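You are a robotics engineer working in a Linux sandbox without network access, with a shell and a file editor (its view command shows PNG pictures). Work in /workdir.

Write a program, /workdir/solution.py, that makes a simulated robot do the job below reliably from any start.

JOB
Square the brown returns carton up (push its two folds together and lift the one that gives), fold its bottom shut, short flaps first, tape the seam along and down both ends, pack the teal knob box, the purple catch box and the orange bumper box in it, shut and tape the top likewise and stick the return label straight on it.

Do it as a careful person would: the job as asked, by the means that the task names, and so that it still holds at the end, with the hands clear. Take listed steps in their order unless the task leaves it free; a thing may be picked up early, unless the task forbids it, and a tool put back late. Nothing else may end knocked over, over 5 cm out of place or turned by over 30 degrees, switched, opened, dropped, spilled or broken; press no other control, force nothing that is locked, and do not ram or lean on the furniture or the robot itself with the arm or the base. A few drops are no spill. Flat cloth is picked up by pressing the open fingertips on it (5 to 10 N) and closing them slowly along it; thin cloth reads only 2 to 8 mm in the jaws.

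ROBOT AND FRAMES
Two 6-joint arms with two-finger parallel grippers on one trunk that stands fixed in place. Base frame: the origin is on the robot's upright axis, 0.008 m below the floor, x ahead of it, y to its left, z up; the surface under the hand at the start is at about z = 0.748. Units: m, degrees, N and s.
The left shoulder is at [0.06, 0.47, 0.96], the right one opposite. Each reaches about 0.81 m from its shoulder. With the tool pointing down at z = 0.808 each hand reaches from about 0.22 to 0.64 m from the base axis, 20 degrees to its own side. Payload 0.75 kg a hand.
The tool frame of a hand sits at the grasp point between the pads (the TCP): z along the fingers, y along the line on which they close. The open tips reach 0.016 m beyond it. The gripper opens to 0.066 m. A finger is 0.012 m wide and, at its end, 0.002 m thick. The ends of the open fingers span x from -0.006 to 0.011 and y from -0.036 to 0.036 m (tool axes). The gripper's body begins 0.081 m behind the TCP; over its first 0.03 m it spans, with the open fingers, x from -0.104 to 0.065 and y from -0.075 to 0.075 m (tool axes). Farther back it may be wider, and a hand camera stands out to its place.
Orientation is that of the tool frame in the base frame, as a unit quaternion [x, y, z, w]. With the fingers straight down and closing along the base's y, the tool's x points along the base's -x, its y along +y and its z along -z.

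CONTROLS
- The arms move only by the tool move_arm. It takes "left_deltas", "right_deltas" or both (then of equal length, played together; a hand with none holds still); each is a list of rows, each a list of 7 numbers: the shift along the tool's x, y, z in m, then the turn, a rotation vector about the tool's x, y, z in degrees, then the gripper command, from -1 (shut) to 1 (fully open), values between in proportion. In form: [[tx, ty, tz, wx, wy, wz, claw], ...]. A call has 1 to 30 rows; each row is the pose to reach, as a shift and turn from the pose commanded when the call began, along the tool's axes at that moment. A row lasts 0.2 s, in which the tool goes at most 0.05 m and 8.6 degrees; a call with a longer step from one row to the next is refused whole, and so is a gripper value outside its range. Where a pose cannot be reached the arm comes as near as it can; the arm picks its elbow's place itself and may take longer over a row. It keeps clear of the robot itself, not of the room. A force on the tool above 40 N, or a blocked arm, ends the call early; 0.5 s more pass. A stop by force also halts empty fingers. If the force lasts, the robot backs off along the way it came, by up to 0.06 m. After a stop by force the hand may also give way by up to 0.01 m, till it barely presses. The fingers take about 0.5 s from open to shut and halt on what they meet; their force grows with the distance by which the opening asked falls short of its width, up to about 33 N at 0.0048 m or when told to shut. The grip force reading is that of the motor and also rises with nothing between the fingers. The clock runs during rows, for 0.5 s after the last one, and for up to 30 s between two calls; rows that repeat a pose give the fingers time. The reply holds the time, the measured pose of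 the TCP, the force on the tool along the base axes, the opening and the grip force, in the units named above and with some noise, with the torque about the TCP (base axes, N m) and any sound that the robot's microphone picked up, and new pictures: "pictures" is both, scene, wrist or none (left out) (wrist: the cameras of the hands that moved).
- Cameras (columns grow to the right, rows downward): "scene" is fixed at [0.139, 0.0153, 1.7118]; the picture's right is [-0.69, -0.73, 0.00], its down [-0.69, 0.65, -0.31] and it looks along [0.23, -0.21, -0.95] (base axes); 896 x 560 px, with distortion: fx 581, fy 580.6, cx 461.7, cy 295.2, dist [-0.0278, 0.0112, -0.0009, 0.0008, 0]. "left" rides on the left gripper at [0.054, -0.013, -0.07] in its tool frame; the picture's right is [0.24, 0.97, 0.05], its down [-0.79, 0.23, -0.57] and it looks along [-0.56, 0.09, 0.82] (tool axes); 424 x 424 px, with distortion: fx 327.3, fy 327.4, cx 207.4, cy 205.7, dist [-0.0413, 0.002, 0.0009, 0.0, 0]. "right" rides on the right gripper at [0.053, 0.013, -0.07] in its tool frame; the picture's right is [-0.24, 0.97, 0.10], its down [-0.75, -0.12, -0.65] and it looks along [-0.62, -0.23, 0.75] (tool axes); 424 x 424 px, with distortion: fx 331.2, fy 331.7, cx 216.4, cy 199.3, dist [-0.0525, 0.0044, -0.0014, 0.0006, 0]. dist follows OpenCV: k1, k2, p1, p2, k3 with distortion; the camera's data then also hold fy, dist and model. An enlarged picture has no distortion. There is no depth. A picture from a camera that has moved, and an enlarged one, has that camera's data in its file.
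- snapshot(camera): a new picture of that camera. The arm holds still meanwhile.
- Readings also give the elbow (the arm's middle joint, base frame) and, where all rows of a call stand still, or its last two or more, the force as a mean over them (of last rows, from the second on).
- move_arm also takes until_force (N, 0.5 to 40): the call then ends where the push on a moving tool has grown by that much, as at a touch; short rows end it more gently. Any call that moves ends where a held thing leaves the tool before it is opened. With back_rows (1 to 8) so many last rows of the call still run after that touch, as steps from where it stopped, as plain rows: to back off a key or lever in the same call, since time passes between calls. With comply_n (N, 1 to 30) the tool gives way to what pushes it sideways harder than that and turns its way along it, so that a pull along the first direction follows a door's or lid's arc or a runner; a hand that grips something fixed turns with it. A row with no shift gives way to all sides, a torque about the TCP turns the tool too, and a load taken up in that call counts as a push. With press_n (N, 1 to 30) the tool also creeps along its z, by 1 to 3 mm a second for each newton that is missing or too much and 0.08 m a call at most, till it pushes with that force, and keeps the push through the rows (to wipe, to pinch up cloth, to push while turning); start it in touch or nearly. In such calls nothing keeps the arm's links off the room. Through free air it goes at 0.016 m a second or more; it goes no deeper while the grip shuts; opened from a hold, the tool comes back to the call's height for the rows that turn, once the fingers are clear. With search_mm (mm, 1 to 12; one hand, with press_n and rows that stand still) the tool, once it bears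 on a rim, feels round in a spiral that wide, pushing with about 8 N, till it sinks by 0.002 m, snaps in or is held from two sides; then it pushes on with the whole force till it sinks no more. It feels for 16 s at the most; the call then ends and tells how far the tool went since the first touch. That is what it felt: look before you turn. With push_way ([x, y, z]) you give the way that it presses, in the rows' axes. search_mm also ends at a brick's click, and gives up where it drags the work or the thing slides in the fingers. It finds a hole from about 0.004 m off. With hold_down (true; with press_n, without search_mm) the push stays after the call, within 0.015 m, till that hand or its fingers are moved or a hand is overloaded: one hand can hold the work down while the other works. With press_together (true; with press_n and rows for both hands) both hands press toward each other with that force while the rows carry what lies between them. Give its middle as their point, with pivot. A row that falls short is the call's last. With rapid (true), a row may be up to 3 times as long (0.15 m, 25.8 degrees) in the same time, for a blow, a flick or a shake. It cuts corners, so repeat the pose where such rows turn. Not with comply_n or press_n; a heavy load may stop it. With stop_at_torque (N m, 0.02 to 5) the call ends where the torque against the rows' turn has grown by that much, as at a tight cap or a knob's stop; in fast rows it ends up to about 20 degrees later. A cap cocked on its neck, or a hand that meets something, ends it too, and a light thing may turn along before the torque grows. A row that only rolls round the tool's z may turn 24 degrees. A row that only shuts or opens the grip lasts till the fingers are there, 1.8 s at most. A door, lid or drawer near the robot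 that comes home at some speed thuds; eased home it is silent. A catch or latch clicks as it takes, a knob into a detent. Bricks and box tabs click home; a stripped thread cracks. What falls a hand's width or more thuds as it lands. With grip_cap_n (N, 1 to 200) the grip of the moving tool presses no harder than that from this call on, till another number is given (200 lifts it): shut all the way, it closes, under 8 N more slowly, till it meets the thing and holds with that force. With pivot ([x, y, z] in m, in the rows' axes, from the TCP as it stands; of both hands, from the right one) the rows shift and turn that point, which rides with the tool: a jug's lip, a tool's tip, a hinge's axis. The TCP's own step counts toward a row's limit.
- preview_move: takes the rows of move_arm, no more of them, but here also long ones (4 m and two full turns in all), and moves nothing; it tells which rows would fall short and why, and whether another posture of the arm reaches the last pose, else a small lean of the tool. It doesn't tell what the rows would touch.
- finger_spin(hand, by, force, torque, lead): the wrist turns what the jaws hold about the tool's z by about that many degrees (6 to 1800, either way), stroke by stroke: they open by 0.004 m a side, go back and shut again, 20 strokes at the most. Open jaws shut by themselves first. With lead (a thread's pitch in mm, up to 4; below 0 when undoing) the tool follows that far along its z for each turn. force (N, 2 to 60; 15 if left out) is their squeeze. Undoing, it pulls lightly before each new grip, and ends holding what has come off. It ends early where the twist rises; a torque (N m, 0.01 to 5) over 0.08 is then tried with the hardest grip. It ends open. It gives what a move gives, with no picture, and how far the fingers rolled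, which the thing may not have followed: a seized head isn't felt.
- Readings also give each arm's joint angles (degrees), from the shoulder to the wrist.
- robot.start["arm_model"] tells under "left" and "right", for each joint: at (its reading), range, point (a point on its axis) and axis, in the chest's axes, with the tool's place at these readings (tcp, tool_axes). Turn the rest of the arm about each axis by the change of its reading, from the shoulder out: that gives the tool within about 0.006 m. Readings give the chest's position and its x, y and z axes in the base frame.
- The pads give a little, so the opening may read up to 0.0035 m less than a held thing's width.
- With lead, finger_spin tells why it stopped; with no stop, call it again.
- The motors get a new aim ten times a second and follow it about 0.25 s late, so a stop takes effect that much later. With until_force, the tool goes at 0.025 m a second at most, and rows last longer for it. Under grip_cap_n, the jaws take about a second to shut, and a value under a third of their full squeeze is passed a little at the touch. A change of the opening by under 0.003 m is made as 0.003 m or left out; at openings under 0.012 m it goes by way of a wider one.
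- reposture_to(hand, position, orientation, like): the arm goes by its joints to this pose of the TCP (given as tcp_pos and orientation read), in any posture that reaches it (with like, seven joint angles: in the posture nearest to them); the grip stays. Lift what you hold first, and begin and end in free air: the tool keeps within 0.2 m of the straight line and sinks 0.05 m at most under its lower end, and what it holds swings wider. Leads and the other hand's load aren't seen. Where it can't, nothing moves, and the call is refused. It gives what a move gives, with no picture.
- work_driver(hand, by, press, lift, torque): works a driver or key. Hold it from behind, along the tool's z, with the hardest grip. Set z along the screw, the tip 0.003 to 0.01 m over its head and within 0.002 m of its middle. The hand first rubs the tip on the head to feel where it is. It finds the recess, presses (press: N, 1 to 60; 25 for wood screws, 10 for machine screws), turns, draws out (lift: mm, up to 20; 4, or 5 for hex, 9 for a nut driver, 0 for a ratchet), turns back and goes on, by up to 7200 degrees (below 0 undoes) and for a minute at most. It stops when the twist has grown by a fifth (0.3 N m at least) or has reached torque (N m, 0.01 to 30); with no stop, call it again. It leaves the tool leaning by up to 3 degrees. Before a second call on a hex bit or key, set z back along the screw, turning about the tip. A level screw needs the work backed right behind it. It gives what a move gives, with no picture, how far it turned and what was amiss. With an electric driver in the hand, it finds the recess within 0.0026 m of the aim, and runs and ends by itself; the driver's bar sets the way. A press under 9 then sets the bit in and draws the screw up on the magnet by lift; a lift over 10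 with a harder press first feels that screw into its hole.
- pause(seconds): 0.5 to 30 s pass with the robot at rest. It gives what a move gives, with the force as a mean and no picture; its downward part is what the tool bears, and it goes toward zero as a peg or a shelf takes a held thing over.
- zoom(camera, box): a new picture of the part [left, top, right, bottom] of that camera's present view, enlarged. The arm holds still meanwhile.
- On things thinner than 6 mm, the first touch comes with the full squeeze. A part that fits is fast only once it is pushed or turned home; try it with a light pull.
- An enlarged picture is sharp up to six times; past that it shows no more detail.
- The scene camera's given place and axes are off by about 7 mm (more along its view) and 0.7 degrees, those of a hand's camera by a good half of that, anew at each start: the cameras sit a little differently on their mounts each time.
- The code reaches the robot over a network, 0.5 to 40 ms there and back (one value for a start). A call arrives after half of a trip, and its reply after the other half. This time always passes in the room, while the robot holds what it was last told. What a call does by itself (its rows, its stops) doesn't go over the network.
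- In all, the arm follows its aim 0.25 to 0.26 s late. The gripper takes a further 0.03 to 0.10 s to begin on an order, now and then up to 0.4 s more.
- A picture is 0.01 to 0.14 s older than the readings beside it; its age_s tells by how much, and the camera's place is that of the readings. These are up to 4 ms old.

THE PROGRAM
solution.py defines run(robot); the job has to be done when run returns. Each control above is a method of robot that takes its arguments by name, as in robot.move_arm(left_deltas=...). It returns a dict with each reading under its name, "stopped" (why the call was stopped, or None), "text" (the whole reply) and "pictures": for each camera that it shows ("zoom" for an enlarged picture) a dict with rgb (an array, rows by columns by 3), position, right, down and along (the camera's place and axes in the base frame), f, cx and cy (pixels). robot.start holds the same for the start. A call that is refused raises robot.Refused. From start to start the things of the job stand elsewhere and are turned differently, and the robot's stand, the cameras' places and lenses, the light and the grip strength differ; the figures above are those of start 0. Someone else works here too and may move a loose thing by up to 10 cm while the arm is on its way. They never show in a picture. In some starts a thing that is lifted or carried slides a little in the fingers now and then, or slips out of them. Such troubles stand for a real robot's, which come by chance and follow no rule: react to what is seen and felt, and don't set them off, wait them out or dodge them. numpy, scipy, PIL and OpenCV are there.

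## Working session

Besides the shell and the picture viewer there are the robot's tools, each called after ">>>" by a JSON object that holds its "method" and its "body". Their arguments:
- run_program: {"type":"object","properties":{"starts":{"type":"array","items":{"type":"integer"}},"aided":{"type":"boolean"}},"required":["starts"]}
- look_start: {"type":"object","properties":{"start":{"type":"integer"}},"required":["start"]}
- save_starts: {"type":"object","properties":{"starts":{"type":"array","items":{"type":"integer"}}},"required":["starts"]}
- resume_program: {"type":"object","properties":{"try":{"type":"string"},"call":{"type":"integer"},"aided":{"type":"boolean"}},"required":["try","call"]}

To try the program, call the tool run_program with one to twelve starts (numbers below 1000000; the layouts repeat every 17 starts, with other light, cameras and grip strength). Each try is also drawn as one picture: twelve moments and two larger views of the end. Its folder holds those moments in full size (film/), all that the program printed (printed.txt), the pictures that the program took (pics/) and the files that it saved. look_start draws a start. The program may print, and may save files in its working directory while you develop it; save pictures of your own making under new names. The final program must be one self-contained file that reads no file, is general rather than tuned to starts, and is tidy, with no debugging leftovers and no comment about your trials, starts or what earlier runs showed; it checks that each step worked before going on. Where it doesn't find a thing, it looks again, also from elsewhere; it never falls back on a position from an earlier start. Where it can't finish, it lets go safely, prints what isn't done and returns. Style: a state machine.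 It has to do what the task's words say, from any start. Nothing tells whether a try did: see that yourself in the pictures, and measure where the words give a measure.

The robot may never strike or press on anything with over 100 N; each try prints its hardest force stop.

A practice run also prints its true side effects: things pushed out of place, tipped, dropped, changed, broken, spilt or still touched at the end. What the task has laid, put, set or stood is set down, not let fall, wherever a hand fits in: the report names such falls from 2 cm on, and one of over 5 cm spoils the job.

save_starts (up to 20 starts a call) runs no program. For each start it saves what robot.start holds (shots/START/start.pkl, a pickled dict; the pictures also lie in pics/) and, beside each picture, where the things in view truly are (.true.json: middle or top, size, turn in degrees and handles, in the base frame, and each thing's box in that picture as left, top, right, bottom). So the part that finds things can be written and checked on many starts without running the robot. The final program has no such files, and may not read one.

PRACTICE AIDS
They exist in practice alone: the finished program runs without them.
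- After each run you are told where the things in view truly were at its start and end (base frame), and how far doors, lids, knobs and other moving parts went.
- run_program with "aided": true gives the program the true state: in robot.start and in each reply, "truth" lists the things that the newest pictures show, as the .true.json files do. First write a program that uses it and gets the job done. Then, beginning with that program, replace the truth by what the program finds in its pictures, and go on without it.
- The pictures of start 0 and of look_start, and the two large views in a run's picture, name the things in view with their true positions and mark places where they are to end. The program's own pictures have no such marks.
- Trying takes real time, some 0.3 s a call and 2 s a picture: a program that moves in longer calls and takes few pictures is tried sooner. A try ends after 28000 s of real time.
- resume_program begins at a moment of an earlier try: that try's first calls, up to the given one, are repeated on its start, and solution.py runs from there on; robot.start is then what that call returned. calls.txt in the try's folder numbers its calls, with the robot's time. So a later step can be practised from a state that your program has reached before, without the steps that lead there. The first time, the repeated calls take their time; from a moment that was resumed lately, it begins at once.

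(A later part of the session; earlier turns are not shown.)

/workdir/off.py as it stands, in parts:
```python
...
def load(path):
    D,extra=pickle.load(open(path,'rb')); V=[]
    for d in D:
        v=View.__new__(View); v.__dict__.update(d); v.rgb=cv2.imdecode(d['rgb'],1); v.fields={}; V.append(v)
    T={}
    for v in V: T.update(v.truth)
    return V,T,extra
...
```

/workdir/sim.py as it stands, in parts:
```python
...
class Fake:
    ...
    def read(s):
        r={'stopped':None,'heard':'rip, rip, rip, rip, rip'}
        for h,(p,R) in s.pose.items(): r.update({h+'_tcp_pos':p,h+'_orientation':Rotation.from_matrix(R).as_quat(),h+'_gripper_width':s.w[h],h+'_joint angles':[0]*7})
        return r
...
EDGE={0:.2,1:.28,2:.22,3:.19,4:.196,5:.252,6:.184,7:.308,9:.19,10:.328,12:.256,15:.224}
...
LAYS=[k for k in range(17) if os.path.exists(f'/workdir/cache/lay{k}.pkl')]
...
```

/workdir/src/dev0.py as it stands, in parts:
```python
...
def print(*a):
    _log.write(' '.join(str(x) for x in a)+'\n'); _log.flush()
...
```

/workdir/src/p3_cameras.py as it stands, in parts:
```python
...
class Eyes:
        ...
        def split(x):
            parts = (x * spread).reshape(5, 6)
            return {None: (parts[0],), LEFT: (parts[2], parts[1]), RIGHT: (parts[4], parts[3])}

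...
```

```bash
cd /workdir; cat src/harness.py sim.py off.py; cat /tmp/t4.py
```

```text
# ======== DEV HARNESS
import pickle, time, json, traceback, base64, zlib, io
np.set_printoptions(precision=3, suppress=True, linewidth=220)
_log = open('log.txt', 'w'); _T = {'t': 0, 'n': 0, 'truth': {}, 'views': 0, 'w0': time.time()}
def LOG(*a):
    _log.write(f"[{_T['n']} {_T['t']:.0f}] " + ' '.join(f'{x:.3g}' if isinstance(x, (float, np.floating)) else '(' + ' '.join(f'{v:.3f}' if abs(v) < 2 and v else f'{v:.0f}' for v in x.ravel()) + ')' if isinstance(x, np.ndarray) else str(x) for x in a) + (TELL(a) if a[0] in ('carton', 'find', 'T') else '') + '\n'); _log.flush()
def TELL(a):
    T = _T['truth']; o = []
    if a[0] == 'find':
        t = T.get({FLAT: 'c', GUN: 'red tape gun'}.get(a[1], a[1]))
        return f" | {t['centre']} {t['yaw']}" if t else ''
    for k, t in T.items():
        if 'now' in t and k[:2] == 'c ' and abs(t['now']) > 1.5 and 'back wall' not in k: o.append(''.join(w[0] for w in k.split()[1:3]).upper() + f"={t['now']:.0f}")
        elif k == 'c': o.append(f"{t['centre']} y{t['yaw']} t{t['tilt']}")
    return ' | ' + ' '.join(sorted(o)) if o else ''
def TRACE(mover, bench, shot=False, at=None):
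    e = [((mover.true_pose(h)[0] - mover.arms[h].pose[0]) * 1000).round() + 0.0 for h in HANDS]
    if shot: bench.eyes.scene((mover.true_pose(LEFT)[0] + mover.true_pose(RIGHT)[0]) / 2 if at is None else at, 0.25)
    LOG('T' if shot else 't', 'err', *[x.astype(int).tolist() for x in e])
class Spy:
    def __init__(s, r):
        s._r = r; s.Refused = r.Refused; s.start = r.start; s.note(r.start)
    def note(s, r):
        _T['t'] = r.get('time_s', _T['t'])
        if r.get('truth'): _T['truth'] = {**_T['truth'], **{t['name'].replace('brown returns carton', 'c').strip(): t for t in r['truth']}}
        if 'left_tcp_pos' in r:
            with open('readings.txt', 'a') as f: f.write(json.dumps([_T['n']] + [r.get(h + k) for h in HANDS for k in ('_tcp_pos', '_force', '_gripper_width')], default=list) + '\n')
        ex = {k: v for k, v in r.items() if not k.startswith(('left_', 'right_', 'chest')) and 'allow' not in k and 'taken' not in k and 'times;' not in k and k not in ('text', 'pictures', 'truth', 'time_s', 'arm_model', 'stops so far') and v is not None}
        if ex: LOG('  !!', ex)
        return r
    def __getattr__(s, name):
        def call(**k):
            _T['n'] += 1
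            if name in ('move_arm', 'pause'): _T['truth'] = {}
            return s.note(getattr(s._r, name)(**k))
        return call
def DUMP(tag, views, **extra):
    out = []
    for v in views:
        d = dict(v.__dict__); d['fields'] = {}; d['rgb'] = cv2.imencode('.png', v.rgb)[1]; out.append(d)
    if 'others' in extra: extra['others'] = [tuple(s) for s in extra['others']]
    pickle.dump((out, extra), open(f"look_{_T['n']:03d}_{tag}.pkl", 'wb'))
_view = Eyes.view
def _view2(s, *a):
    v = _view(s, *a); v.truth = _T['truth']; return v
Eyes.view = _view2
class _P(pickle.Pickler):
    def persistent_id(s, o):
        if isinstance(o, Spy): return ('robot',)
        if o is EMPTY: return ('g', 'EMPTY')
        if isinstance(o, type) and globals().get(o.__name__) is o: return ('g', o.__name__)
        if isinstance(o, Thing): return ('thing', o.name, o.params)
        if isinstance(o, np.ndarray) and o.dtype == np.uint8: return ('img', o.shape)
class _U(pickle.Unpickler):
    def persistent_load(s, k):
        if k[0] == 'robot': return s.robot
        if k[0] == 'g': return globals()[k[1]]
        if k[0] == 'img': return np.zeros(k[1], np.uint8)
        t = things_of_the_job()[k[1]]; t.params = k[2]; return t
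def SAVE(tag, obj):
    with open(f"state_{_T['n']:03d}.pkl", 'wb') as f: _P(f).dump((_T['n'], tag, obj))
    LOG('==== STATE', tag)
def RESTORE(robot):
    u = _U(io.BytesIO(zlib.decompress(base64.b64decode(STATE)))); u.robot = robot; _T['n'], tag, obj = u.load(); return tag, obj
# offline kinematic stand-in: sim.bench(k) gives a Bench for layout k whose looks change nothing
exec(open('/workdir/off.py').read())
def DUMP(*a,**k): pass
def TRACE(*a,**k): pass
def SAVE(*a): pass
class Fake:
    Refused=type('Refused',(Exception,),{})
    def __init__(s):
        s.pose={h:forward(h,vec(-20*MIRROR[h][0],-35,125,0,80,0)) for h in HANDS}; s.pose={h:(p-0.016*R[:,2],R) for h,(p,R) in s.pose.items()}; s.w={h:0.066 for h in HANDS}; s.t=0; s.warn=[]; s.mover=None; s.q3=180
        s.start=dict(s.read(),pictures=pickle.load(open('/workdir/shots/0/start.pkl','rb'))['pictures'])
    def read(s):
        r={'stopped':None,'heard':'rip, rip, rip, rip, rip'}
        for h,(p,R) in s.pose.items(): r.update({h+'_tcp_pos':p,h+'_orientation':Rotation.from_matrix(R).as_quat(),h+'_gripper_width':s.w[h],h+'_joint angles':[0]*7})
        return r
    def reposture_to(s,**k): return s.read()
    def pause(s,seconds): s.t+=seconds; return s.read()
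    def move_arm(s,**k):
        for h in HANDS:
            p0,R0=s.pose[h]
            for row in k.get(h+'_deltas',[]):
                n=len(k[h+'_deltas']); p,R=p0+R0@row[:3],R0@to_matrix(row[3:6]); pp,RR=s.pose[h]
                if np.linalg.norm(p-pp)>0.05 or angle_between(R,RR)>8.6: s.warn.append(f'ROW {h} {np.linalg.norm(p-pp):.3f} {angle_between(R,RR):.1f}')
                s.pose[h]=p,R; s.w[h]=0.033*(row[6]+1); q=inverse(h,p+0.016*R[:,2],R); s.q3=min(s.q3,q[2])
        s.t+=0.5+0.2*n; g=s.mover.clearance(LEFT,s.mover.arms[LEFT].q,ignore=s.mover.obstacles)
        if g<0.005: s.warn.append(f'ARMS {g:.3f}')
        return s.read()
EDGE={0:.2,1:.28,2:.22,3:.19,4:.196,5:.252,6:.184,7:.308,9:.19,10:.328,12:.256,15:.224}
def bench(k):
    L=pickle.load(open(f'/workdir/cache/lay{k}.pkl','rb')); r=Fake(); m=r.mover=Mover(r)
    for h in HANDS: m.anchor(h)
    b=Bench(m); g=globals(); g['table_height']=lambda P:L[FLAT][3]; g['table_edge']=lambda *a:L.get('edge') or EDGE[k]
    def find(t,*a):
        if t.params is None: t.params=L[t.name]
        return True
    g['holding']=lambda *a:True; Thing.find=find; Carton.sighted=lambda c,*a,**k:c
    Eyes.wrist=Eyes.scene=Eyes.calibrate=lambda *a:None
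    b.survey(); return b
LAYS=[k for k in range(17) if os.path.exists(f'/workdir/cache/lay{k}.pkl')]
def why(m,h,path,ignore=()):
    q=np.array([inverse(h,w.place,w.axes) for w in path]); C,r=m.arms[h].balls(q,max(w.claw for w in path))
    G={n:min(((distance_to(s,C)-r).min(),np.unravel_index((distance_to(s,C)-r).argmin(),C.shape[:2])) for s in S) for n,S in m.obstacles.items() if n not in ignore}; n=min(G,key=G.get)
    M=np.minimum(q-JOINT_LOW,JOINT_HIGH-q); i,j=np.unravel_index(M.argmin(),M.shape)
    return f"{h[0]}: q3 {q[:,2].min():.0f} q{j+1}={q[i,j]:.0f}@{i} {n[:5]} {G[n][0]*1000:.0f}@{G[n][1][0]}b{G[n][1][1]}"+(' WIND' if abs(np.diff(q,axis=0)).max(initial=0)>120 else '')
import glob,pickle,types,os,sys,time
for _f in sorted(glob.glob('/workdir/src/p[0-9]*.py')): exec(compile(open(_f).read(),_f,'exec'))
np.set_printoptions(precision=3,suppress=True,linewidth=200)
def LOG(*a): pass
def load(path):
    D,extra=pickle.load(open(path,'rb')); V=[]
    for d in D:
        v=View.__new__(View); v.__dict__.update(d); v.rgb=cv2.imdecode(d['rgb'],1); v.fields={}; V.append(v)
    T={}
    for v in V: T.update(v.truth)
    return V,T,extra
def fake(V):
    m=Mover(types.SimpleNamespace(start=None))
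    for a in m.arms.values(): a.q=np.zeros(6)
    e=Eyes.__new__(Eyes); e.mover=m; e.mount=np.zeros(6); e.overview=V[-1]; return m,e
def true_table(T):
    o=[T[k]['centre'][2]-d for k,d in(('c',.00175),('c back wall',.0108),('return label',.0751)) if k in T]+[T[k]['foot_top_z'][0] for k in T if 'box' in k]
    return np.mean(o)
def draw(v,outs,size=450,pad=20,others=()):
    P=np.vstack([trace(v,o,others)[1] for o in outs]+[np.zeros((0,2))])
    if len(P)<3: return np.zeros((size,size,3),np.uint8)
    c=(P.min(0)+P.max(0))/2; k=size/(np.ptp(P,axis=0).max()+2*pad); M=np.array([[k,0,size/2-k*c[0]],[0,k,size/2-k*c[1]]]); im=cv2.warpAffine(v.rgb[...,::-1],M,(size,size),flags=cv2.INTER_CUBIC)
    for p in P: cv2.circle(im,tuple(np.round((M@[*p,1])*4).astype(int)),5,(255,60,0),-1,cv2.LINE_AA,2)
    return im
def sheet(ims,cols,name='/workdir/v/a.jpg'):
    ims=ims+[ims[0]*0]*(-len(ims)%cols); cv2.imwrite(name,np.vstack([np.hstack(ims[i:i+cols]) for i in range(0,len(ims),cols)]))
def best_views(V,o,n): return sorted(V,key=lambda v:-v.sees(o.points).mean()**2*pixels_per_metre(v,o))[:n]
exec(open('sim.py').read())
S={}
def LOG(*a):
    if a[0]=='spot': S[tuple(a[1])]=a[2]
    else: print('    ',*a)
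for k in LAYS[int(sys.argv[1])::2]:
    b=bench(k); t=time.time(); p=b.things[FLAT].params; g=place_to_open(b); w=work_spot(b); P,r=best_squeeze(b.mover,g,BOXES)
    print(k,(g-p)[:2],round(r,2),w[:3],S[tuple(w[:3])],round(time.time()-t))
    try: clear_boxes(b,[placed(s,*pose_of(g)) for s in (SHEET,LEFT_OF_SHEET)]+[placed(Slab(NOUGHT,np.eye(3),vec(0.135,0.1,0.1)),*pose_of(w))])
    except Setback as e: print('   FAIL',e)
    P,r=best_squeeze(b.mover,g); C,r2=best_clamp(b.mover,Carton(LYING,np.r_[g[:4],90,0,0,0,0]),Carton(BOTTOM_UP,w)); D,r3=best_clamp(b.mover,Carton(BOTTOM_UP,w),Carton(UPRIGHT,w))
    print('   ',[why(b.mover,h,Q[h],(FLAT,TABLE)) for Q in (P,C,D) for h in HANDS if b.mover.ease(h,Q[h],(FLAT,TABLE))<0.5],round(time.time()-t))
```

View /workdir/start0/pics/000_scene.png

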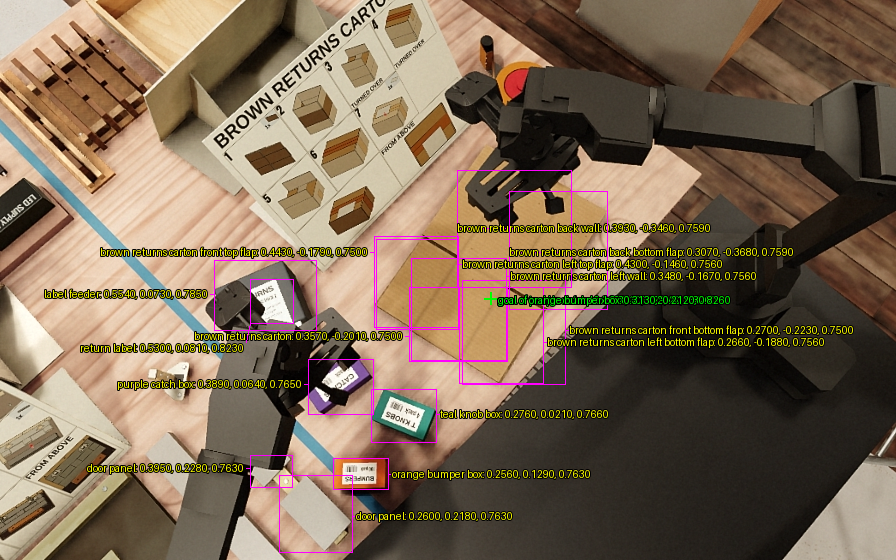

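```bash
cd /workdir; export OMP_NUM_THREADS=1 OPENBLAS_NUM_THREADS=1; cat > /tmp/l.py <<'E'
exec(open('sim.py').read())
for k in LAYS:
    L=pickle.load(open(f'cache/lay{k}.pkl','rb'))
    print(k,'edge',EDGE[k],' '.join(f"{n.split()[0][:4]}({L[n][0]:.2f},{L[n][1]:.2f},{L[n][2]:.0f})" for n in (FLAT,GUN,LABEL,GUIDE,*BOXES)))
E
python3 /tmp/l.py; cat exp/e5.py; cat exp/e12.py
```

```text
0 edge 0.2 flat(0.36,-0.20,-76) tape(0.53,-0.56,20) retu(0.53,0.08,-18) leaf(0.58,-0.25,6) teal(0.28,0.02,25) purp(0.39,0.06,84) oran(0.26,0.13,48)
1 edge 0.28 flat(0.46,-0.16,-94) tape(0.45,-0.53,-0) retu(0.60,0.06,-4) leaf(0.67,-0.25,-4) teal(0.49,0.08,12) purp(0.43,0.14,175) oran(0.49,-0.01,11)
2 edge 0.22 flat(0.44,0.00,-88) tape(0.47,-0.43,14) retu(0.50,0.23,24) leaf(0.59,-0.09,4) teal(0.24,0.13,53) purp(0.38,0.18,38) oran(0.23,0.27,21)
3 edge 0.19 flat(0.32,-0.10,-78) tape(0.35,-0.47,46) retu(0.52,0.08,-2) leaf(0.57,-0.26,-7) teal(0.31,0.14,156) purp(0.41,0.11,60) oran(0.37,0.21,170)
4 edge 0.196 flat(0.32,-0.05,-72) tape(0.39,-0.41,36) retu(0.51,0.20,12) leaf(0.59,-0.15,-2) teal(0.28,0.18,10) purp(0.39,0.18,99) oran(0.33,0.28,95)
5 edge 0.252 flat(0.45,-0.26,-93) tape(0.44,-0.62,28) retu(0.58,-0.01,9) leaf(0.63,-0.33,-4) teal(0.33,-0.03,-2) purp(0.47,0.03,58) oran(0.33,0.08,61)
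6 edge 0.184 flat(0.32,-0.19,-87) tape(0.35,-0.51,-9) retu(0.51,0.06,0) leaf(0.56,-0.26,-4) teal(0.31,0.15,77) purp(0.39,0.06,79) oran(0.28,0.03,160)
7 edge 0.308 flat(0.41,-0.12,-74) tape(0.49,-0.47,44) retu(0.66,0.14,-8) leaf(0.70,-0.24,-5) teal(0.40,0.06,118) purp(0.50,0.10,76) oran(0.45,0.19,86)
9 edge 0.19 flat(0.32,-0.15,-80) tape(0.39,-0.50,31) retu(0.56,0.10,-10) leaf(0.55,-0.20,-9) teal(0.27,0.03,31) purp(0.44,0.14,73) oran(0.31,0.18,62)
10 edge 0.328 flat(0.53,-0.14,-105) tape(0.56,-0.50,8) retu(0.66,0.11,1) leaf(0.70,-0.18,0) teal(0.40,0.04,4) purp(0.55,0.08,129) oran(0.41,0.16,158)
12 edge 0.256 flat(0.36,-0.17,-81) tape(0.46,-0.51,-7) retu(0.58,0.07,7) leaf(0.65,-0.22,0) teal(0.31,0.00,153) purp(0.42,0.01,92) oran(0.33,0.12,23)
15 edge 0.224 flat(0.35,-0.22,-89) tape(0.38,-0.57,33) retu(0.48,0.02,1) leaf(0.56,-0.29,1) teal(0.28,-0.06,-7) purp(0.35,0.06,96) oran(0.23,0.03,102)
def run(robot):
    b=Bot(robot); b.load(STATE); zt=0.743
    az=-94; u=rot(Z,az)@X; m=V(0.39,-0.09,0.8)
    pl,RL=b.pose('left'); pr,RR=b.pose('right')
    arc=lambda t: 0.15*(math.cos(math.radians(t))*u+math.sin(math.radians(t))*Z)
    for t,d in ((12,0.012),(18,0.016),(25,0.018),(35,0.018),(50,0.014),(70,0.008),(90,0.004)):
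        b.go(left=(pl+d*u-0.6*d*X,RL),right=(pr-arc(8)-0.008*Z+arc(t)-d*u-0.4*d*X,RR),v=0.04,hold=2,pictures='wrist'); b.tell()
        if t>40: b.zoom_at(m,0.3); b.tell()
    b.save('s1')
    p,R=b.cmd['right']
    b.go(right=(p+0.1*u+0.02*Z,RR),v=0.05,hold=3)
    b.zoom_at(m,0.3); b.tell()
    robot.pause(seconds=5)
    b.snap(); b.tell(); b.save('s3')
def run(robot):
    b=Bot(robot); b.scene=b.snap(); zt=0.743; b.quiet=True
    az=-95; u=rot(Z,az)@X; c=V(0.358,-0.102,zt+0.0035); m=c+0.07*Z
    for h in SH: b.jump(h,*b.pose(h))
    RR=aim(az+180,60,0); t0=67
    b.go(right=(b.pose('right')[0]+0.05*Z,RR,1))
    for wait in (0,20):
        B=c+0.11*u
        C=lambda t,dz: tip(B+0.15*(math.cos(math.radians(t))*u+math.sin(math.radians(t))*Z)-0.02*u+(0.0035+0.003+dz)*Z,RR,1)
        b.go(left=[tip(c-0.14*u+0.05*Z,aim(az,45,-90)),tip(c-0.115*u+0.003*Z,aim(az,45,-90))],right=[C(t0,0.03),C(t0,0.005)])
        b.go(right=[C(t,-0.009) for t in (t0+3,t0+10,88,95)],v=0.05)
        b.go(left=[tip(c-0.16*u+0.04*Z,aim(az,45,-90)),tip(c-0.28*u+0.15*Z,aim(az,45,-90))])
        b.go(right=[C(t,-0.009) for t in (100,110,120,130,137)],v=0.06,hold=2); b.zoom_at(m,0.3); b.tell(); print(b.last['right_force'])
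        if wait: robot.pause(seconds=wait)
        b.go(right=[C(t,-0.004) for t in (120,105,90)]+[C(80,0.01),C(80,0.04)],v=0.06,hold=2); b.zoom_at(m,0.3); b.tell()
        t0=b.truth['c right wall']['now']; c[:2]=b.truth['c']['centre'][:2]
    b.save('s1')
    az=b.truth['c']['yaw']; u=rot(Z,az)@X; t=math.radians(t0); m=c+0.075*(math.cos(t)*u+math.sin(t)*Z)
    def both(m,d,pitch,roll): return dict(left=tip(m-d*u,aim(az,pitch,roll),1),right=tip(m+d*u,aim(az+180,pitch,-roll),1))
    b.go(**both(m+0.12*Z,0.17,30,0)); b.go(**both(m,0.15,15,0)); b.quiet=False
    b.go(**both(m,0.108,15,0),v=0.05,hold=2)
    b.go(**both(m+0.09*Z,0.108,0,0),v=0.08); b.zoom_at(m,0.3); b.tell()
    b.go(**both(m+0.09*Z,0.108,0,-90),v=0.08); b.zoom_at(m,0.3); b.tell()
    m[2]=zt+0.127
    b.go(**both(m,0.108,0,-90),v=0.05,hold=2); b.go(**both(m,0.15,0,-90),v=0.05); b.zoom_at(m,0.3); b.tell(); b.save('s2')
```

```bash
cd /workdir; cat exp/e27.py exp/e28.py; cat exp/e21.py | head -60
```

```text
def run(robot):
    b=Bot(robot); b.scene=b.snap(); zt=0.743; b.quiet=True
    for h in SH: b.jump(h,*b.pose(h))
    L=V(0.503,0.23,0.818); a=rot(Z,24)@X; c=rot(Z,114)@X; g=L-0.046*a+0.026*c; RL=aim(24-50,25,90)
    def look():
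        b.zoom_at(L,0.15); print(b.truth.get('return label'),b.q['left'].round())
    b.travel(left=fk('left',V(-45,-10,90,-73,51,95))); b.travel(left=fk('left',V(-40,-10,100,150,40,-80)))
    b.travel(left=tip(g-0.06*RL[:,2]+0.1*Z,RL,-0.2)); b.quiet=False
    b.go(left=tip(g-0.03*V(*RL[:2,2],0),RL,-0.2),hold=1,pictures='wrist'); b.save('s0')
    b.go(left=tip(g,RL,-0.2),v=0.04,hold=1,pictures='wrist'); b.go(left=(None,None,-1),hold=2,pictures='wrist'); look()
    b.go(left=tip(g+0.02*Z-0.005*a,RL),v=0.03,hold=1,pictures='wrist'); look()
    b.go(left=tip(g+0.08*Z-0.02*a,RL),v=0.04,hold=1,pictures='wrist'); look(); b.save('s1')
def run(robot):
    b=Bot(robot); b.load(STATE); b.quiet=True
    az=-30; m=V(0.402,-0.0645,0.923); u=rot(Z,az)@X; n=rot(Z,az+90)@X
    g=m-0.046*u+0.051*n; RL=aim(az-50,0,90)
    def look():
        b.zoom_at(m,0.18); print(b.truth.get('return label'),b.q['left'].round()); b.tell()
    p,R=b.cmd['left']
    b.go(left=[(p+0.13*Z,R),tip(g+0.1*Z,RL)],hold=2,pictures='wrist'); look(); b.quiet=False
    for z in (0.05,0.035,0.022):
        b.go(left=tip(g+z*Z,RL),v=0.04,hold=2,pictures='wrist'); look()
    RR=aim(az+110,50,0); P=lambda d,z: tip(m+d*u+0.025*n+z*Z,RR,-0.5)
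    b.go(right=(b.cmd['right'][0]+0.2*Z,None)); b.go(right=P(0.04,0.05)); b.save('s0')
    b.go(right=P(0.04,-0.008),v=0.04,hold=2); look()
    b.go(left=(None,None,-0.5),hold=2,pictures='wrist'); b.go(left=tip(g+0.022*Z+0.04*n,RL,-0.5),v=0.03,hold=1,pictures='wrist'); look()
    b.go(left=tip(g+0.08*Z+0.12*n,RL,-0.5),right=(P(0.04,0.08)[0]-0.1*n,RR)); look(); b.save('s1')
def run(robot):
    b=Bot(robot); b.load(STATE); zt=0.743; b.quiet=True
    az=-96; m=V(0.356,-0.12,0.921); u=rot(Z,az)@X; n=rot(Z,az+90)@X
    def look():
        nonlocal m,az,u,n
        b.zoom_at(m,0.25); b.tell(); m,az=carton(b,m[2],(m,az)); u=rot(Z,az)@X; n=rot(Z,az+90)@X
    G=lambda m,az,z,c: tip(m-0.0768*(rot(Z,az+90)@X)+z*Z,aim(az+180,90,0),c)
    b.travel(left=tip(V(0.33,0.15,1.05),aim(-100,10,0),-0.3),right=G(m,az,0.13,0.6))
    b.go(right=G(m,az,0.05,0.6),hold=1); b.go(right=G(m,az,0.05,-1),hold=2)
    m2=V(0.35,-0.11,0.921); a2=-33
    b.go(right=[G(m+(m2-m)*k/8,az+(a2-az)*k/8,0.052,-1) for k in range(1,9)],hold=2); m=m2; az=a2
    b.go(right=G(m,az,0.052,0.3),hold=2); b.go(right=G(m,az,0.13,0.3)); look()
    H=((1,az-62,-0.6),(-1,az+90,0.2))
    def edge(t,dz=-0.012):
        a=math.radians(t); d=0.077-0.075*math.sin(a); z=0.075*math.cos(a)+0.0035*math.sin(a)+dz; out=[]
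        for s,azh,c in H:
            R=aim(azh,10,0); out.append((m+s*d*n+z*Z-R@V(0.015,0,-0.003),R,c))
        return out
    def face(t,r=0.055,off=0.0):
        a=math.radians(t); d=0.075-r*math.sin(a)+off*math.cos(a); z=r*math.cos(a)+off*math.sin(a)
        return [tip(m+s*d*n+z*Z,aim(azh+(s<0)*15,np.interp(t,[40,90],[15,40]),0),c) for s,azh,c in H]
    def sweep(P):
        b.go(left=[p[0] for p in P],right=[p[1] for p in P],v=0.05,hold=2); b.zoom_at(m,0.25); b.tell(); print(b.q['left'].round(),b.q['right'].round())
    L,R=edge(0,dz=0.03)
    b.go(right=(b.cmd['right'][0]-0.03*n+0.02*Z,None)); b.travel(left=L,right=R); b.quiet=False
    sweep([edge(0,-0.005)]+[edge(t) for t in (10,20,30,45)]); sweep([face(t) for t in (50,60,75,90,96)]); robot.pause(seconds=25)
    b.quiet=True; sweep([face(t,off=0.012) for t in (70,50,40)])
    b.go(left=(b.cmd['left'][0]+0.05*Z+0.1*n,None),right=(b.cmd['right'][0]+0.05*Z-0.1*n,None))
    G=V(0.47,-0.429,0.772); R=aim(14,55,0); p=G+rot(Z,14)@GRIP
    b.travel(right=(p-0.08*R[:,2]+0.08*Z,R,0.4)); b.go(right=[(p-0.05*R[:,2],R,0.4),(p,R,0.4)],v=0.08,hold=1)
    b.go(right=(None,None,-1),hold=3); b.go(right=(p+0.25*Z,R),v=0.08,hold=2); b.snap(); gun_rel(b); look(); b.save('s1')
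```

```bash
cd /workdir; cat exp/e26.py exp/e25.py; grep -n "def gun_rel" -A12 src/dev0.py; grep -n "^GRIP" src/dev0.py; ls runs | tail -22; cat runs/042*/solution.py 2>/dev/null | tail -22
```

```text
def run(robot):
    b=Bot(robot); b.load(STATE); zt=0.743
    az=-32; m=V(0.3495,-0.1235,0.923); u=rot(Z,az)@X; n=rot(Z,az+90)@X; s=-u
    def look(h=0.15): b.zoom_at(m+0.1*s,h); b.tell(); gun_rel(b); print(b.q['left'].round(),b.q['right'].round())
    def G(d,z,lean,F=0*Z,side=0):
        at=m+d*u+z*Z+side*n; return push('right',tool(at,-Z,s,-lean,26.4),at,F)
    b.quiet=True
    b.travel(right=fk('right',V(-10,-25,85,0,95,150))); b.travel(right=fk('right',V(-10,-25,85,0,95,-165)))
    b.travel(right=G(-0.05,0.08,35,side=-0.1)); b.go(right=G(-0.06,0.03,45),hold=1); look(); b.quiet=False
    b.go(right=G(-0.06,0.012,45,-4*Z),v=0.04,hold=1); b.go(right=G(-0.105,0.012,58,-4*Z),v=0.04); look()
    b.go(right=[G(-0.115,0.016,58),G(-0.135,0.01,58),G(-0.135,-0.012,58)],v=0.04,hold=1); look(); b.save('s0')
    for F in (2,3,4,6):
        print('F',F); b.go(right=G(-0.1255,-0.012,58,F*u),v=0.04,hold=3)
        if 'heard' in b.last: break
    for z in (-0.03,-0.045,-0.06,-0.08):
        b.go(right=G(-0.1255,z,58,(F+0.5)*u),v=0.03,hold=1)
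    look()
    b.go(right=G(-0.15,-0.08,58)); look(); b.go(right=G(-0.15,-0.04,45,side=-0.1)); look(); b.save('s1')
def run(robot):
    b=Bot(robot); b.load(STATE); zt=0.743
    az=-32; m=V(0.3495,-0.1235,0.923); u=rot(Z,az)@X; n=rot(Z,az+90)@X; s=-u
    def look(h=0.22): b.zoom_at(m,h); b.tell(); gun_rel(b); print(b.q['left'].round(),b.q['right'].round())
    def G(d,z,lean,F=0*Z,side=0):
        at=m+d*u+z*Z+side*n; return push('right',tool(at,-Z,s,-lean,26.4),at,F)
    b.quiet=True
    b.go(right=[G(0.13,0.04,0,side=-0.13),G(0.15,-0.04,0,side=-0.12),G(0.15,-0.05,-2)]); b.quiet=False
    for F in (2,4,6,8):
        print('F',F); b.go(right=G(0.1255,-0.05,-2,F*s),v=0.04,hold=3); b.go(right=G(0.1255,-0.02,-2,F*s),v=0.03,hold=1)
        if 'heard' in b.last: break
        b.quiet=True; b.go(right=[G(0.14,-0.02,-2),G(0.14,-0.05,-2)]); b.quiet=False
    look(); b.go(right=G(0.1255,0,-2,F*s),v=0.03,hold=1)
    b.go(right=[G(0.1255,0.0,-2),G(0.12,0.018,3),G(0.105,0.016,8),G(0.1,0.012,8,-6*Z)],v=0.04)
    b.go(right=G(0.04,0.012,8,-6*Z),v=0.04); b.go(right=G(-0.03,0.012,-3,-6*Z),v=0.04); look()
    b.go(right=[G(-0.03,0.05,-3),G(-0.03,0.05,-3,side=-0.15)]); look(); b.save('s1')
130:def gun_rel(b,h='right'):
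131-    t=b.truth.get('red tape gun')
132-    if not t: return print('no gun')
133-    p,R=b.pose(h); c=R.T@(V(*t['centre'])-p); k=R.T@(V(*t['handles'][0])-p); d=c-k
134-    print('   gun: handle',k,'pivot %.1f'%math.degrees(math.atan2(-d[0],d[2])),'side %.1f'%(math.degrees(math.asin(d[1]/np.linalg.norm(d)))-10.4),t['centre'],[ (k,v) for k,v in t.items() if k not in('name','centre','size','yaw','tilt','foot_top_z','handles')],[v for k,v in b.truth.items() if 'tape' in k and 'gun' not in k])
135-
136-GRIP=V(-0.075,-0.017,-0.003); ROLLER=V(0.141,-0.051,0)
137-def tool(pr,n,t,phi,piv=29):
138-    c,s=math.cos(math.radians(phi)),math.sin(math.radians(phi)); x=c*n+s*t; y=s*n-c*t; Rg=np.column_stack([x,y,np.cross(x,y)])
139-    return pr+Rg@(GRIP-ROLLER),Rg@aim(0,piv,0)
140-
141-def tip(p,R,c=-1): return (p-0.016*R[:,2],R,c)
142-def carton(b,z,guess):
136:GRIP=V(-0.075,-0.017,-0.003); ROLLER=V(0.141,-0.051,0)
036_start2
037_start2
038_start2
039_start2
040_start2
041_start2
042_start2
043_start2
044_start2
047_start10
048_start102
048_start103
048_start12
048_start15
048_start3
048_start36
048_start4
048_start44
048_start5
048_start6
048_start7
048_start9

KP=V(43,265,227,78,37,10.4)
def axes(h,q):
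    A=rot(Z,q[0]); e=SH[h]+A@rot(Y,q[1])@V(0.05955,0,0.3); F=A@rot(Y,q[1]+q[2]-90); w=e+0.3*F[:,0]; G=F@rot(X,q[3])
    return np.array([Z,A[:,1],A[:,1],F[:,0],G[:,1],(G@rot(Y,q[4]))[:,0]]),np.array([SH[h],SH[h],e,w,w,w])
def push(h,pose,at,F):
    q=ik(h,*pose[:2]); a,o=axes(h,q)
    return (*fk(h,q+np.degrees(np.cross(a,at-o)@F/KP)),*pose[2:])
STATE= b'\x80\x04\x95k\x06\x00\x00\x00\x00\x00\x00]\x94(}\x94(\x8c\x04left\x94\x8c\x16numpy._core.multiarray\x94\x8c\x0c_reconstruct\x94\x93\x94\x8c\x05numpy\x94\x8c\x07ndarray\x94\x93\x94K\x00\x85\x94C\x01b\x94\x87\x94R\x94(K\x01K\x03\x85\x94h\x06\x8c\x05dtype\x94\x93\x94\x8c\x02f8\x94\x89\x88\x87\x94R\x94(K\x03\x8c\x01<\x94NNNJ\xff\xff\xff\xffJ\xff\xff\xff\xffK\x00t\x94b\x89C\x181\xd7\x93\x04\x08\x7f\xd8?h\xc4\xa7_\x97\xbc\xae\xbfa]R\xbb\xbaE\xed?\x94t\x94bh\x05h\x08K\x00\x85\x94h\n\x87\x94R\x94(K\x01K\x03K\x03\x86\x94h\x12\x89CH5\xdf\xcc\xb8{\xc9\xb2?\x18\x1c\x81\x8c\x8b\x83\xef?_\x8ce/\xfc$\xc4\xbf\xc0\xccE\xd9\xfb\xa2\xda?\x88s\x0b~\x1a:\xc6\xbf/#/\xd0\xad\x8f\xec\xbfh\xd7-0y\x00\xed\xbf\x00\x00\x00\x00\x00\x00\x00\x00R\x987w-\x0c\xdb\xbf\x94t\x94b\x86\x94\x8c\x05right\x94h\x05h\x08K\x00\x85\x94h\n\x87\x94R\x94(K\x01K\x03\x85\x94h\x0f\x8c\x02f8\x94\x89\x88\x87\x94R\x94(K\x03h\x13NNNJ\xff\xff\xff\xffJ\xff\xff\xff\xffK\x00t\x94b\x89C\x18:L\xda\x8a\x02\x9e\xaf?H\xebON\x17\xbc\xad\xbf\xcf\xcauh\xd8\xf4\xf0?\x94t\x94bh\x05h\x08K\x00\x85\x94h\n\x87\x94R\x94(K\x01K\x03K\x03\x86\x94h%\x89CH0\xcf9\xf8\x8d\xa0\xca?T\xfc\x80Wk0\xe3?\xcb\xb7p Q\xba\xe8?\x83\'Z\x11\x8f\xa3\xed?m\x15\x9b\x93=\xfb\xd7\xbf\x93\x8d\xf5\xf3\xa97\xa5?\xcdu_C4\x1f\xd4?\xce;\x7ff\x9e\xa0\xe6?\x0b\xcf\xf5H\x84D\xe4\xbf\x94t\x94b\x86\x94u}\x94(h\x02h\x05h\x08K\x00\x85\x94h\n\x87\x94R\x94(K\x01K\x03\x85\x94h\x12\x89C\x18o\xadh\x19$z\xd8?\xfcE\x03\xe7\xebe\xaf\xbft?\xbf\x0e\xa6c\xed?\x94t\x94bh\x05h\x08K\x00\x85\x94h\n\x87\x94R\x94(K\x01K\x03K\x03\x86\x94h\x12\x89CH\xael\xb8[dz\xb2?-O)\xad\xc6\x89\xef?X8\xd5Y\\\x99\xc3\xbf\x87\x0cb\xd9\x9d+\xda?D\xf6`\xacv\xaa\xc5\xbf=\xf3\xe6h\x15\xb2\xec\xbf\xf0\xb6\xbf\x12b\x1c\xed\xbfL[\xaf\x17fSa?]2c+\x1a\x93\xda\xbf\x94t\x94b\x86\x94h\x1eh\x05h\x08K\x00\x85\x94h\n\x87\x94R\x94(K\x01K\x03\x85\x94h%\x89C\x18B\xfc\xd8Vk\xd6\xaf?(\x0f\xcd\x05\xb2=\xaf\xbf\x03\x1e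,T\x0c"\xf1?\x94t\x94bh\x05h\x08K\x00\x85\x94h\n\x87\x94R\x94(K\x01K\x03K\x03\x86\x94h%\x89CH!3\xe9Z\xde\xdc\xca?\xa7\xb5x\xcd\xbff\xe3?\xb1\xb9\x06\x89\xac\x8b\xe8?+l\xaf"XV\xed?\x04o\xad\xd81B\xd9\xbf\xc7Lk\n\xc8J\xaf?P\xe6^1\x01\xbf\xd5?{\x056^\xbc\x17\xe6?c\xe9{H\xfbo\xe4\xbf\x94t\x94b\x86\x94u}\x94(h\x02h\x05h\x08K\x00\x85\x94h\n\x87\x94R\x94(K\x01K\x06\x85\x94h\x12\x89C01\x16\xa8\xd0-gF\xc0~\x07}&\x9d3D@\x0eJ\xed\xb0\xfd\xefS@\x05\xe9_\x9e6{T\xc0\x07\x0fi\xfds]H@\xf1\x01n&\x1eJ[@\x94t\x94bh\x1eh\x05h\x08K\x00\x85\x94h\n\x87\x94R\x94(K\x01K\x06\x85\x94h%\x89C0\x1e~\xf0\xec\x1a\xad[@\x99\xfagp*\x17.@\xf7\xdc~\xa6T\nU@"\xd1\xd7OD\x07H\xc0\x12\xfa\xb7,_^X@\xbfKB\xbb\x9c3a\xc0\x94t\x94bu}\x94(h\x02h\x05h\x08K\x00\x85\x94h\n\x87\x94R\x94(K\x01K\x06\x85\x94h\x0f\x8c\x02f8\x94\x89\x88\x87\x94R\x94(K\x03h\x13NNNJ\xff\xff\xff\xffJ\xff\xff\xff\xffK\x00t\x94b\x89C0+\xff\xff\xff\xff\xff\xef\xbf\x00\x00\x00\x00\x00\x00\xf0?\x00\x00\x00\x00\x00\x00\xf0?\x00\x00\x00\x00\x00\x00\xf0\xbf\x00\x00\x00\x00\x00\x00\xf0\xbf\x00\x00\x00\x00\x00\x00\xf0?\x94t\x94bh\x1eh\x05h\x08K\x00\x85\x94h\n\x87\x94R\x94(K\x01K\x06\x85\x94h\x0f\x8c\x02f8\x94\x89\x88\x87\x94R\x94(K\x03h\x13NNNJ\xff\xff\xff\xffJ\xff\xff\xff\xffK\x00t\x94b\x89C0\x00\x00\x00\x00\x00\x00\xf0?\x00\x00\x00\x00\x00\x00\xf0\xbf\x00\x00\x00\x00\x00\x00\xf0?\x00\x00\x00\x00\x00\x00\xf0?\xaa@\x89V\xaa\x8f\xde\xbf\x00\x00\x00\x00\x00\x00\xf0?\x94t\x94bu}\x94(h\x02K\x00h\x1eJ\xff\xff\xff\xffu}\x94(\x8c\x08position\x94h\x05h\x08K\x00\x85\x94h\n\x87\x94R\x94(K\x01K\x03\x85\x94h_\x89C\x18\x7f\xd9=yX\xa8\xb5?V\x9f\xab\xad\xd8_\xc6?j\xbct\x93\x18\x04\xfb?\x94t\x94b\x8c\x05right\x94h\x05h\x08K\x00\x85\x94h\n\x87\x94R\x94(K\x01K\x03\x85\x94h_\x89C\x18-!\x1f\xf4lV\xd9\xbfmV}\xae\xb6b\xed\xbf\x00\x00\x00\x00\x00\x00\x00\x00\x94t\x94b\x8c\x04down\x94h\x05h\x08K\x00\x85\x94h\n\x87\x94R\x94(K\x01K\x03\x85\x94h_\x89C\x18D\xfa\xed\xeb\xc09\xeb\xbf(\x0f\x0b\xb5\xa6y\xd7?\xbb\xb8\x8d\x06\xf0\x16\xd8\xbf\x94t\x94b\x8c\x05along\x94h\x05h\x08K\x00\x85\x94h\n\x87\x94R\x94(K\x01K\x03\x85\x94h_\x89C\x18r\x8a\x8e\xe4\xf2\x1f\xd6?\xdfO\x8d\x97n\x12\xc3\xbf\xf7u\xe0\x9c\x11\xa5\xed\xbf\x94t\x94b\x8c\x01f\x94G@\x84\x0333333\x8c\x02cx\x94G@{\x1333333\x8c\x02cy\x94G@q\x8efffff\x8c\x02fy\x94G@\x84\x05\x99\x99\x99\x99\x9a\x8c\x04dist\x94h\x05h\x08K\x00\x85\x94h\n\x87\x94R\x94(K\x01K\x05\x85\x94h_\x89C(\xd2\x00\xde\x02\t\x8a\x7f\xbf\x9f<,\xd4\x9a\xe6\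x8d\xbf-C\x1c\xeb\xe26J\xbf\xc7\xba\xb8\x8d\x06\xf0F?\x00\x00\x00\x00\x00\x00\x00\x00\x94t\x94b\x8c\x05model\x94\x8c\x06radial\x94\x8c\x05age_s\x94G?\xa1hr\xb0 \xc4\x9cue.'
def run(robot):
    b=Bot(robot); b.load(STATE); zt=0.743; b.quiet=True
    G=V(0.47,-0.429,0.772); R=aim(14,55,0); p=G+rot(Z,14)@GRIP
    b.go(left=(b.cmd['left'][0]+0.08*Z,None),right=(b.cmd['right'][0]+0.1*Z-0.1*Y,None))
    b.travel(right=(p+0.25*Z,R)); b.go(right=(p,R),v=0.07,hold=2); b.go(right=(None,None,0.4),hold=2); b.go(right=(p-0.1*R[:,2],R))
    L=V(0.503,0.23,0.818); a=rot(Z,24)@X; c=rot(Z,114)@X; g=L-0.046*a+0.026*c; RL=aim(24-45,15,90)
    def look():
        b.zoom_at(L,0.15); print(b.truth.get('return label'),b.q['left'].round())
    look(); b.travel(left=tip(g-0.06*RL[:,2]+0.1*Z,RL,-0.2)); b.quiet=False
    b.go(left=tip(g-0.04*RL[:,2],RL,-0.2),hold=1,pictures='wrist'); b.save('s0')
    b.go(left=tip(g,RL,-0.2),v=0.04,hold=1,pictures='wrist'); b.go(left=(None,None,-1),hold=2,pictures='wrist'); look()
    b.go(left=tip(g+0.02*Z-0.005*a,RL),v=0.03,hold=1,pictures='wrist'); look()
    b.go(left=tip(g+0.08*Z-0.02*a,RL),v=0.04,hold=1,pictures='wrist'); look(); b.save('s1')
```

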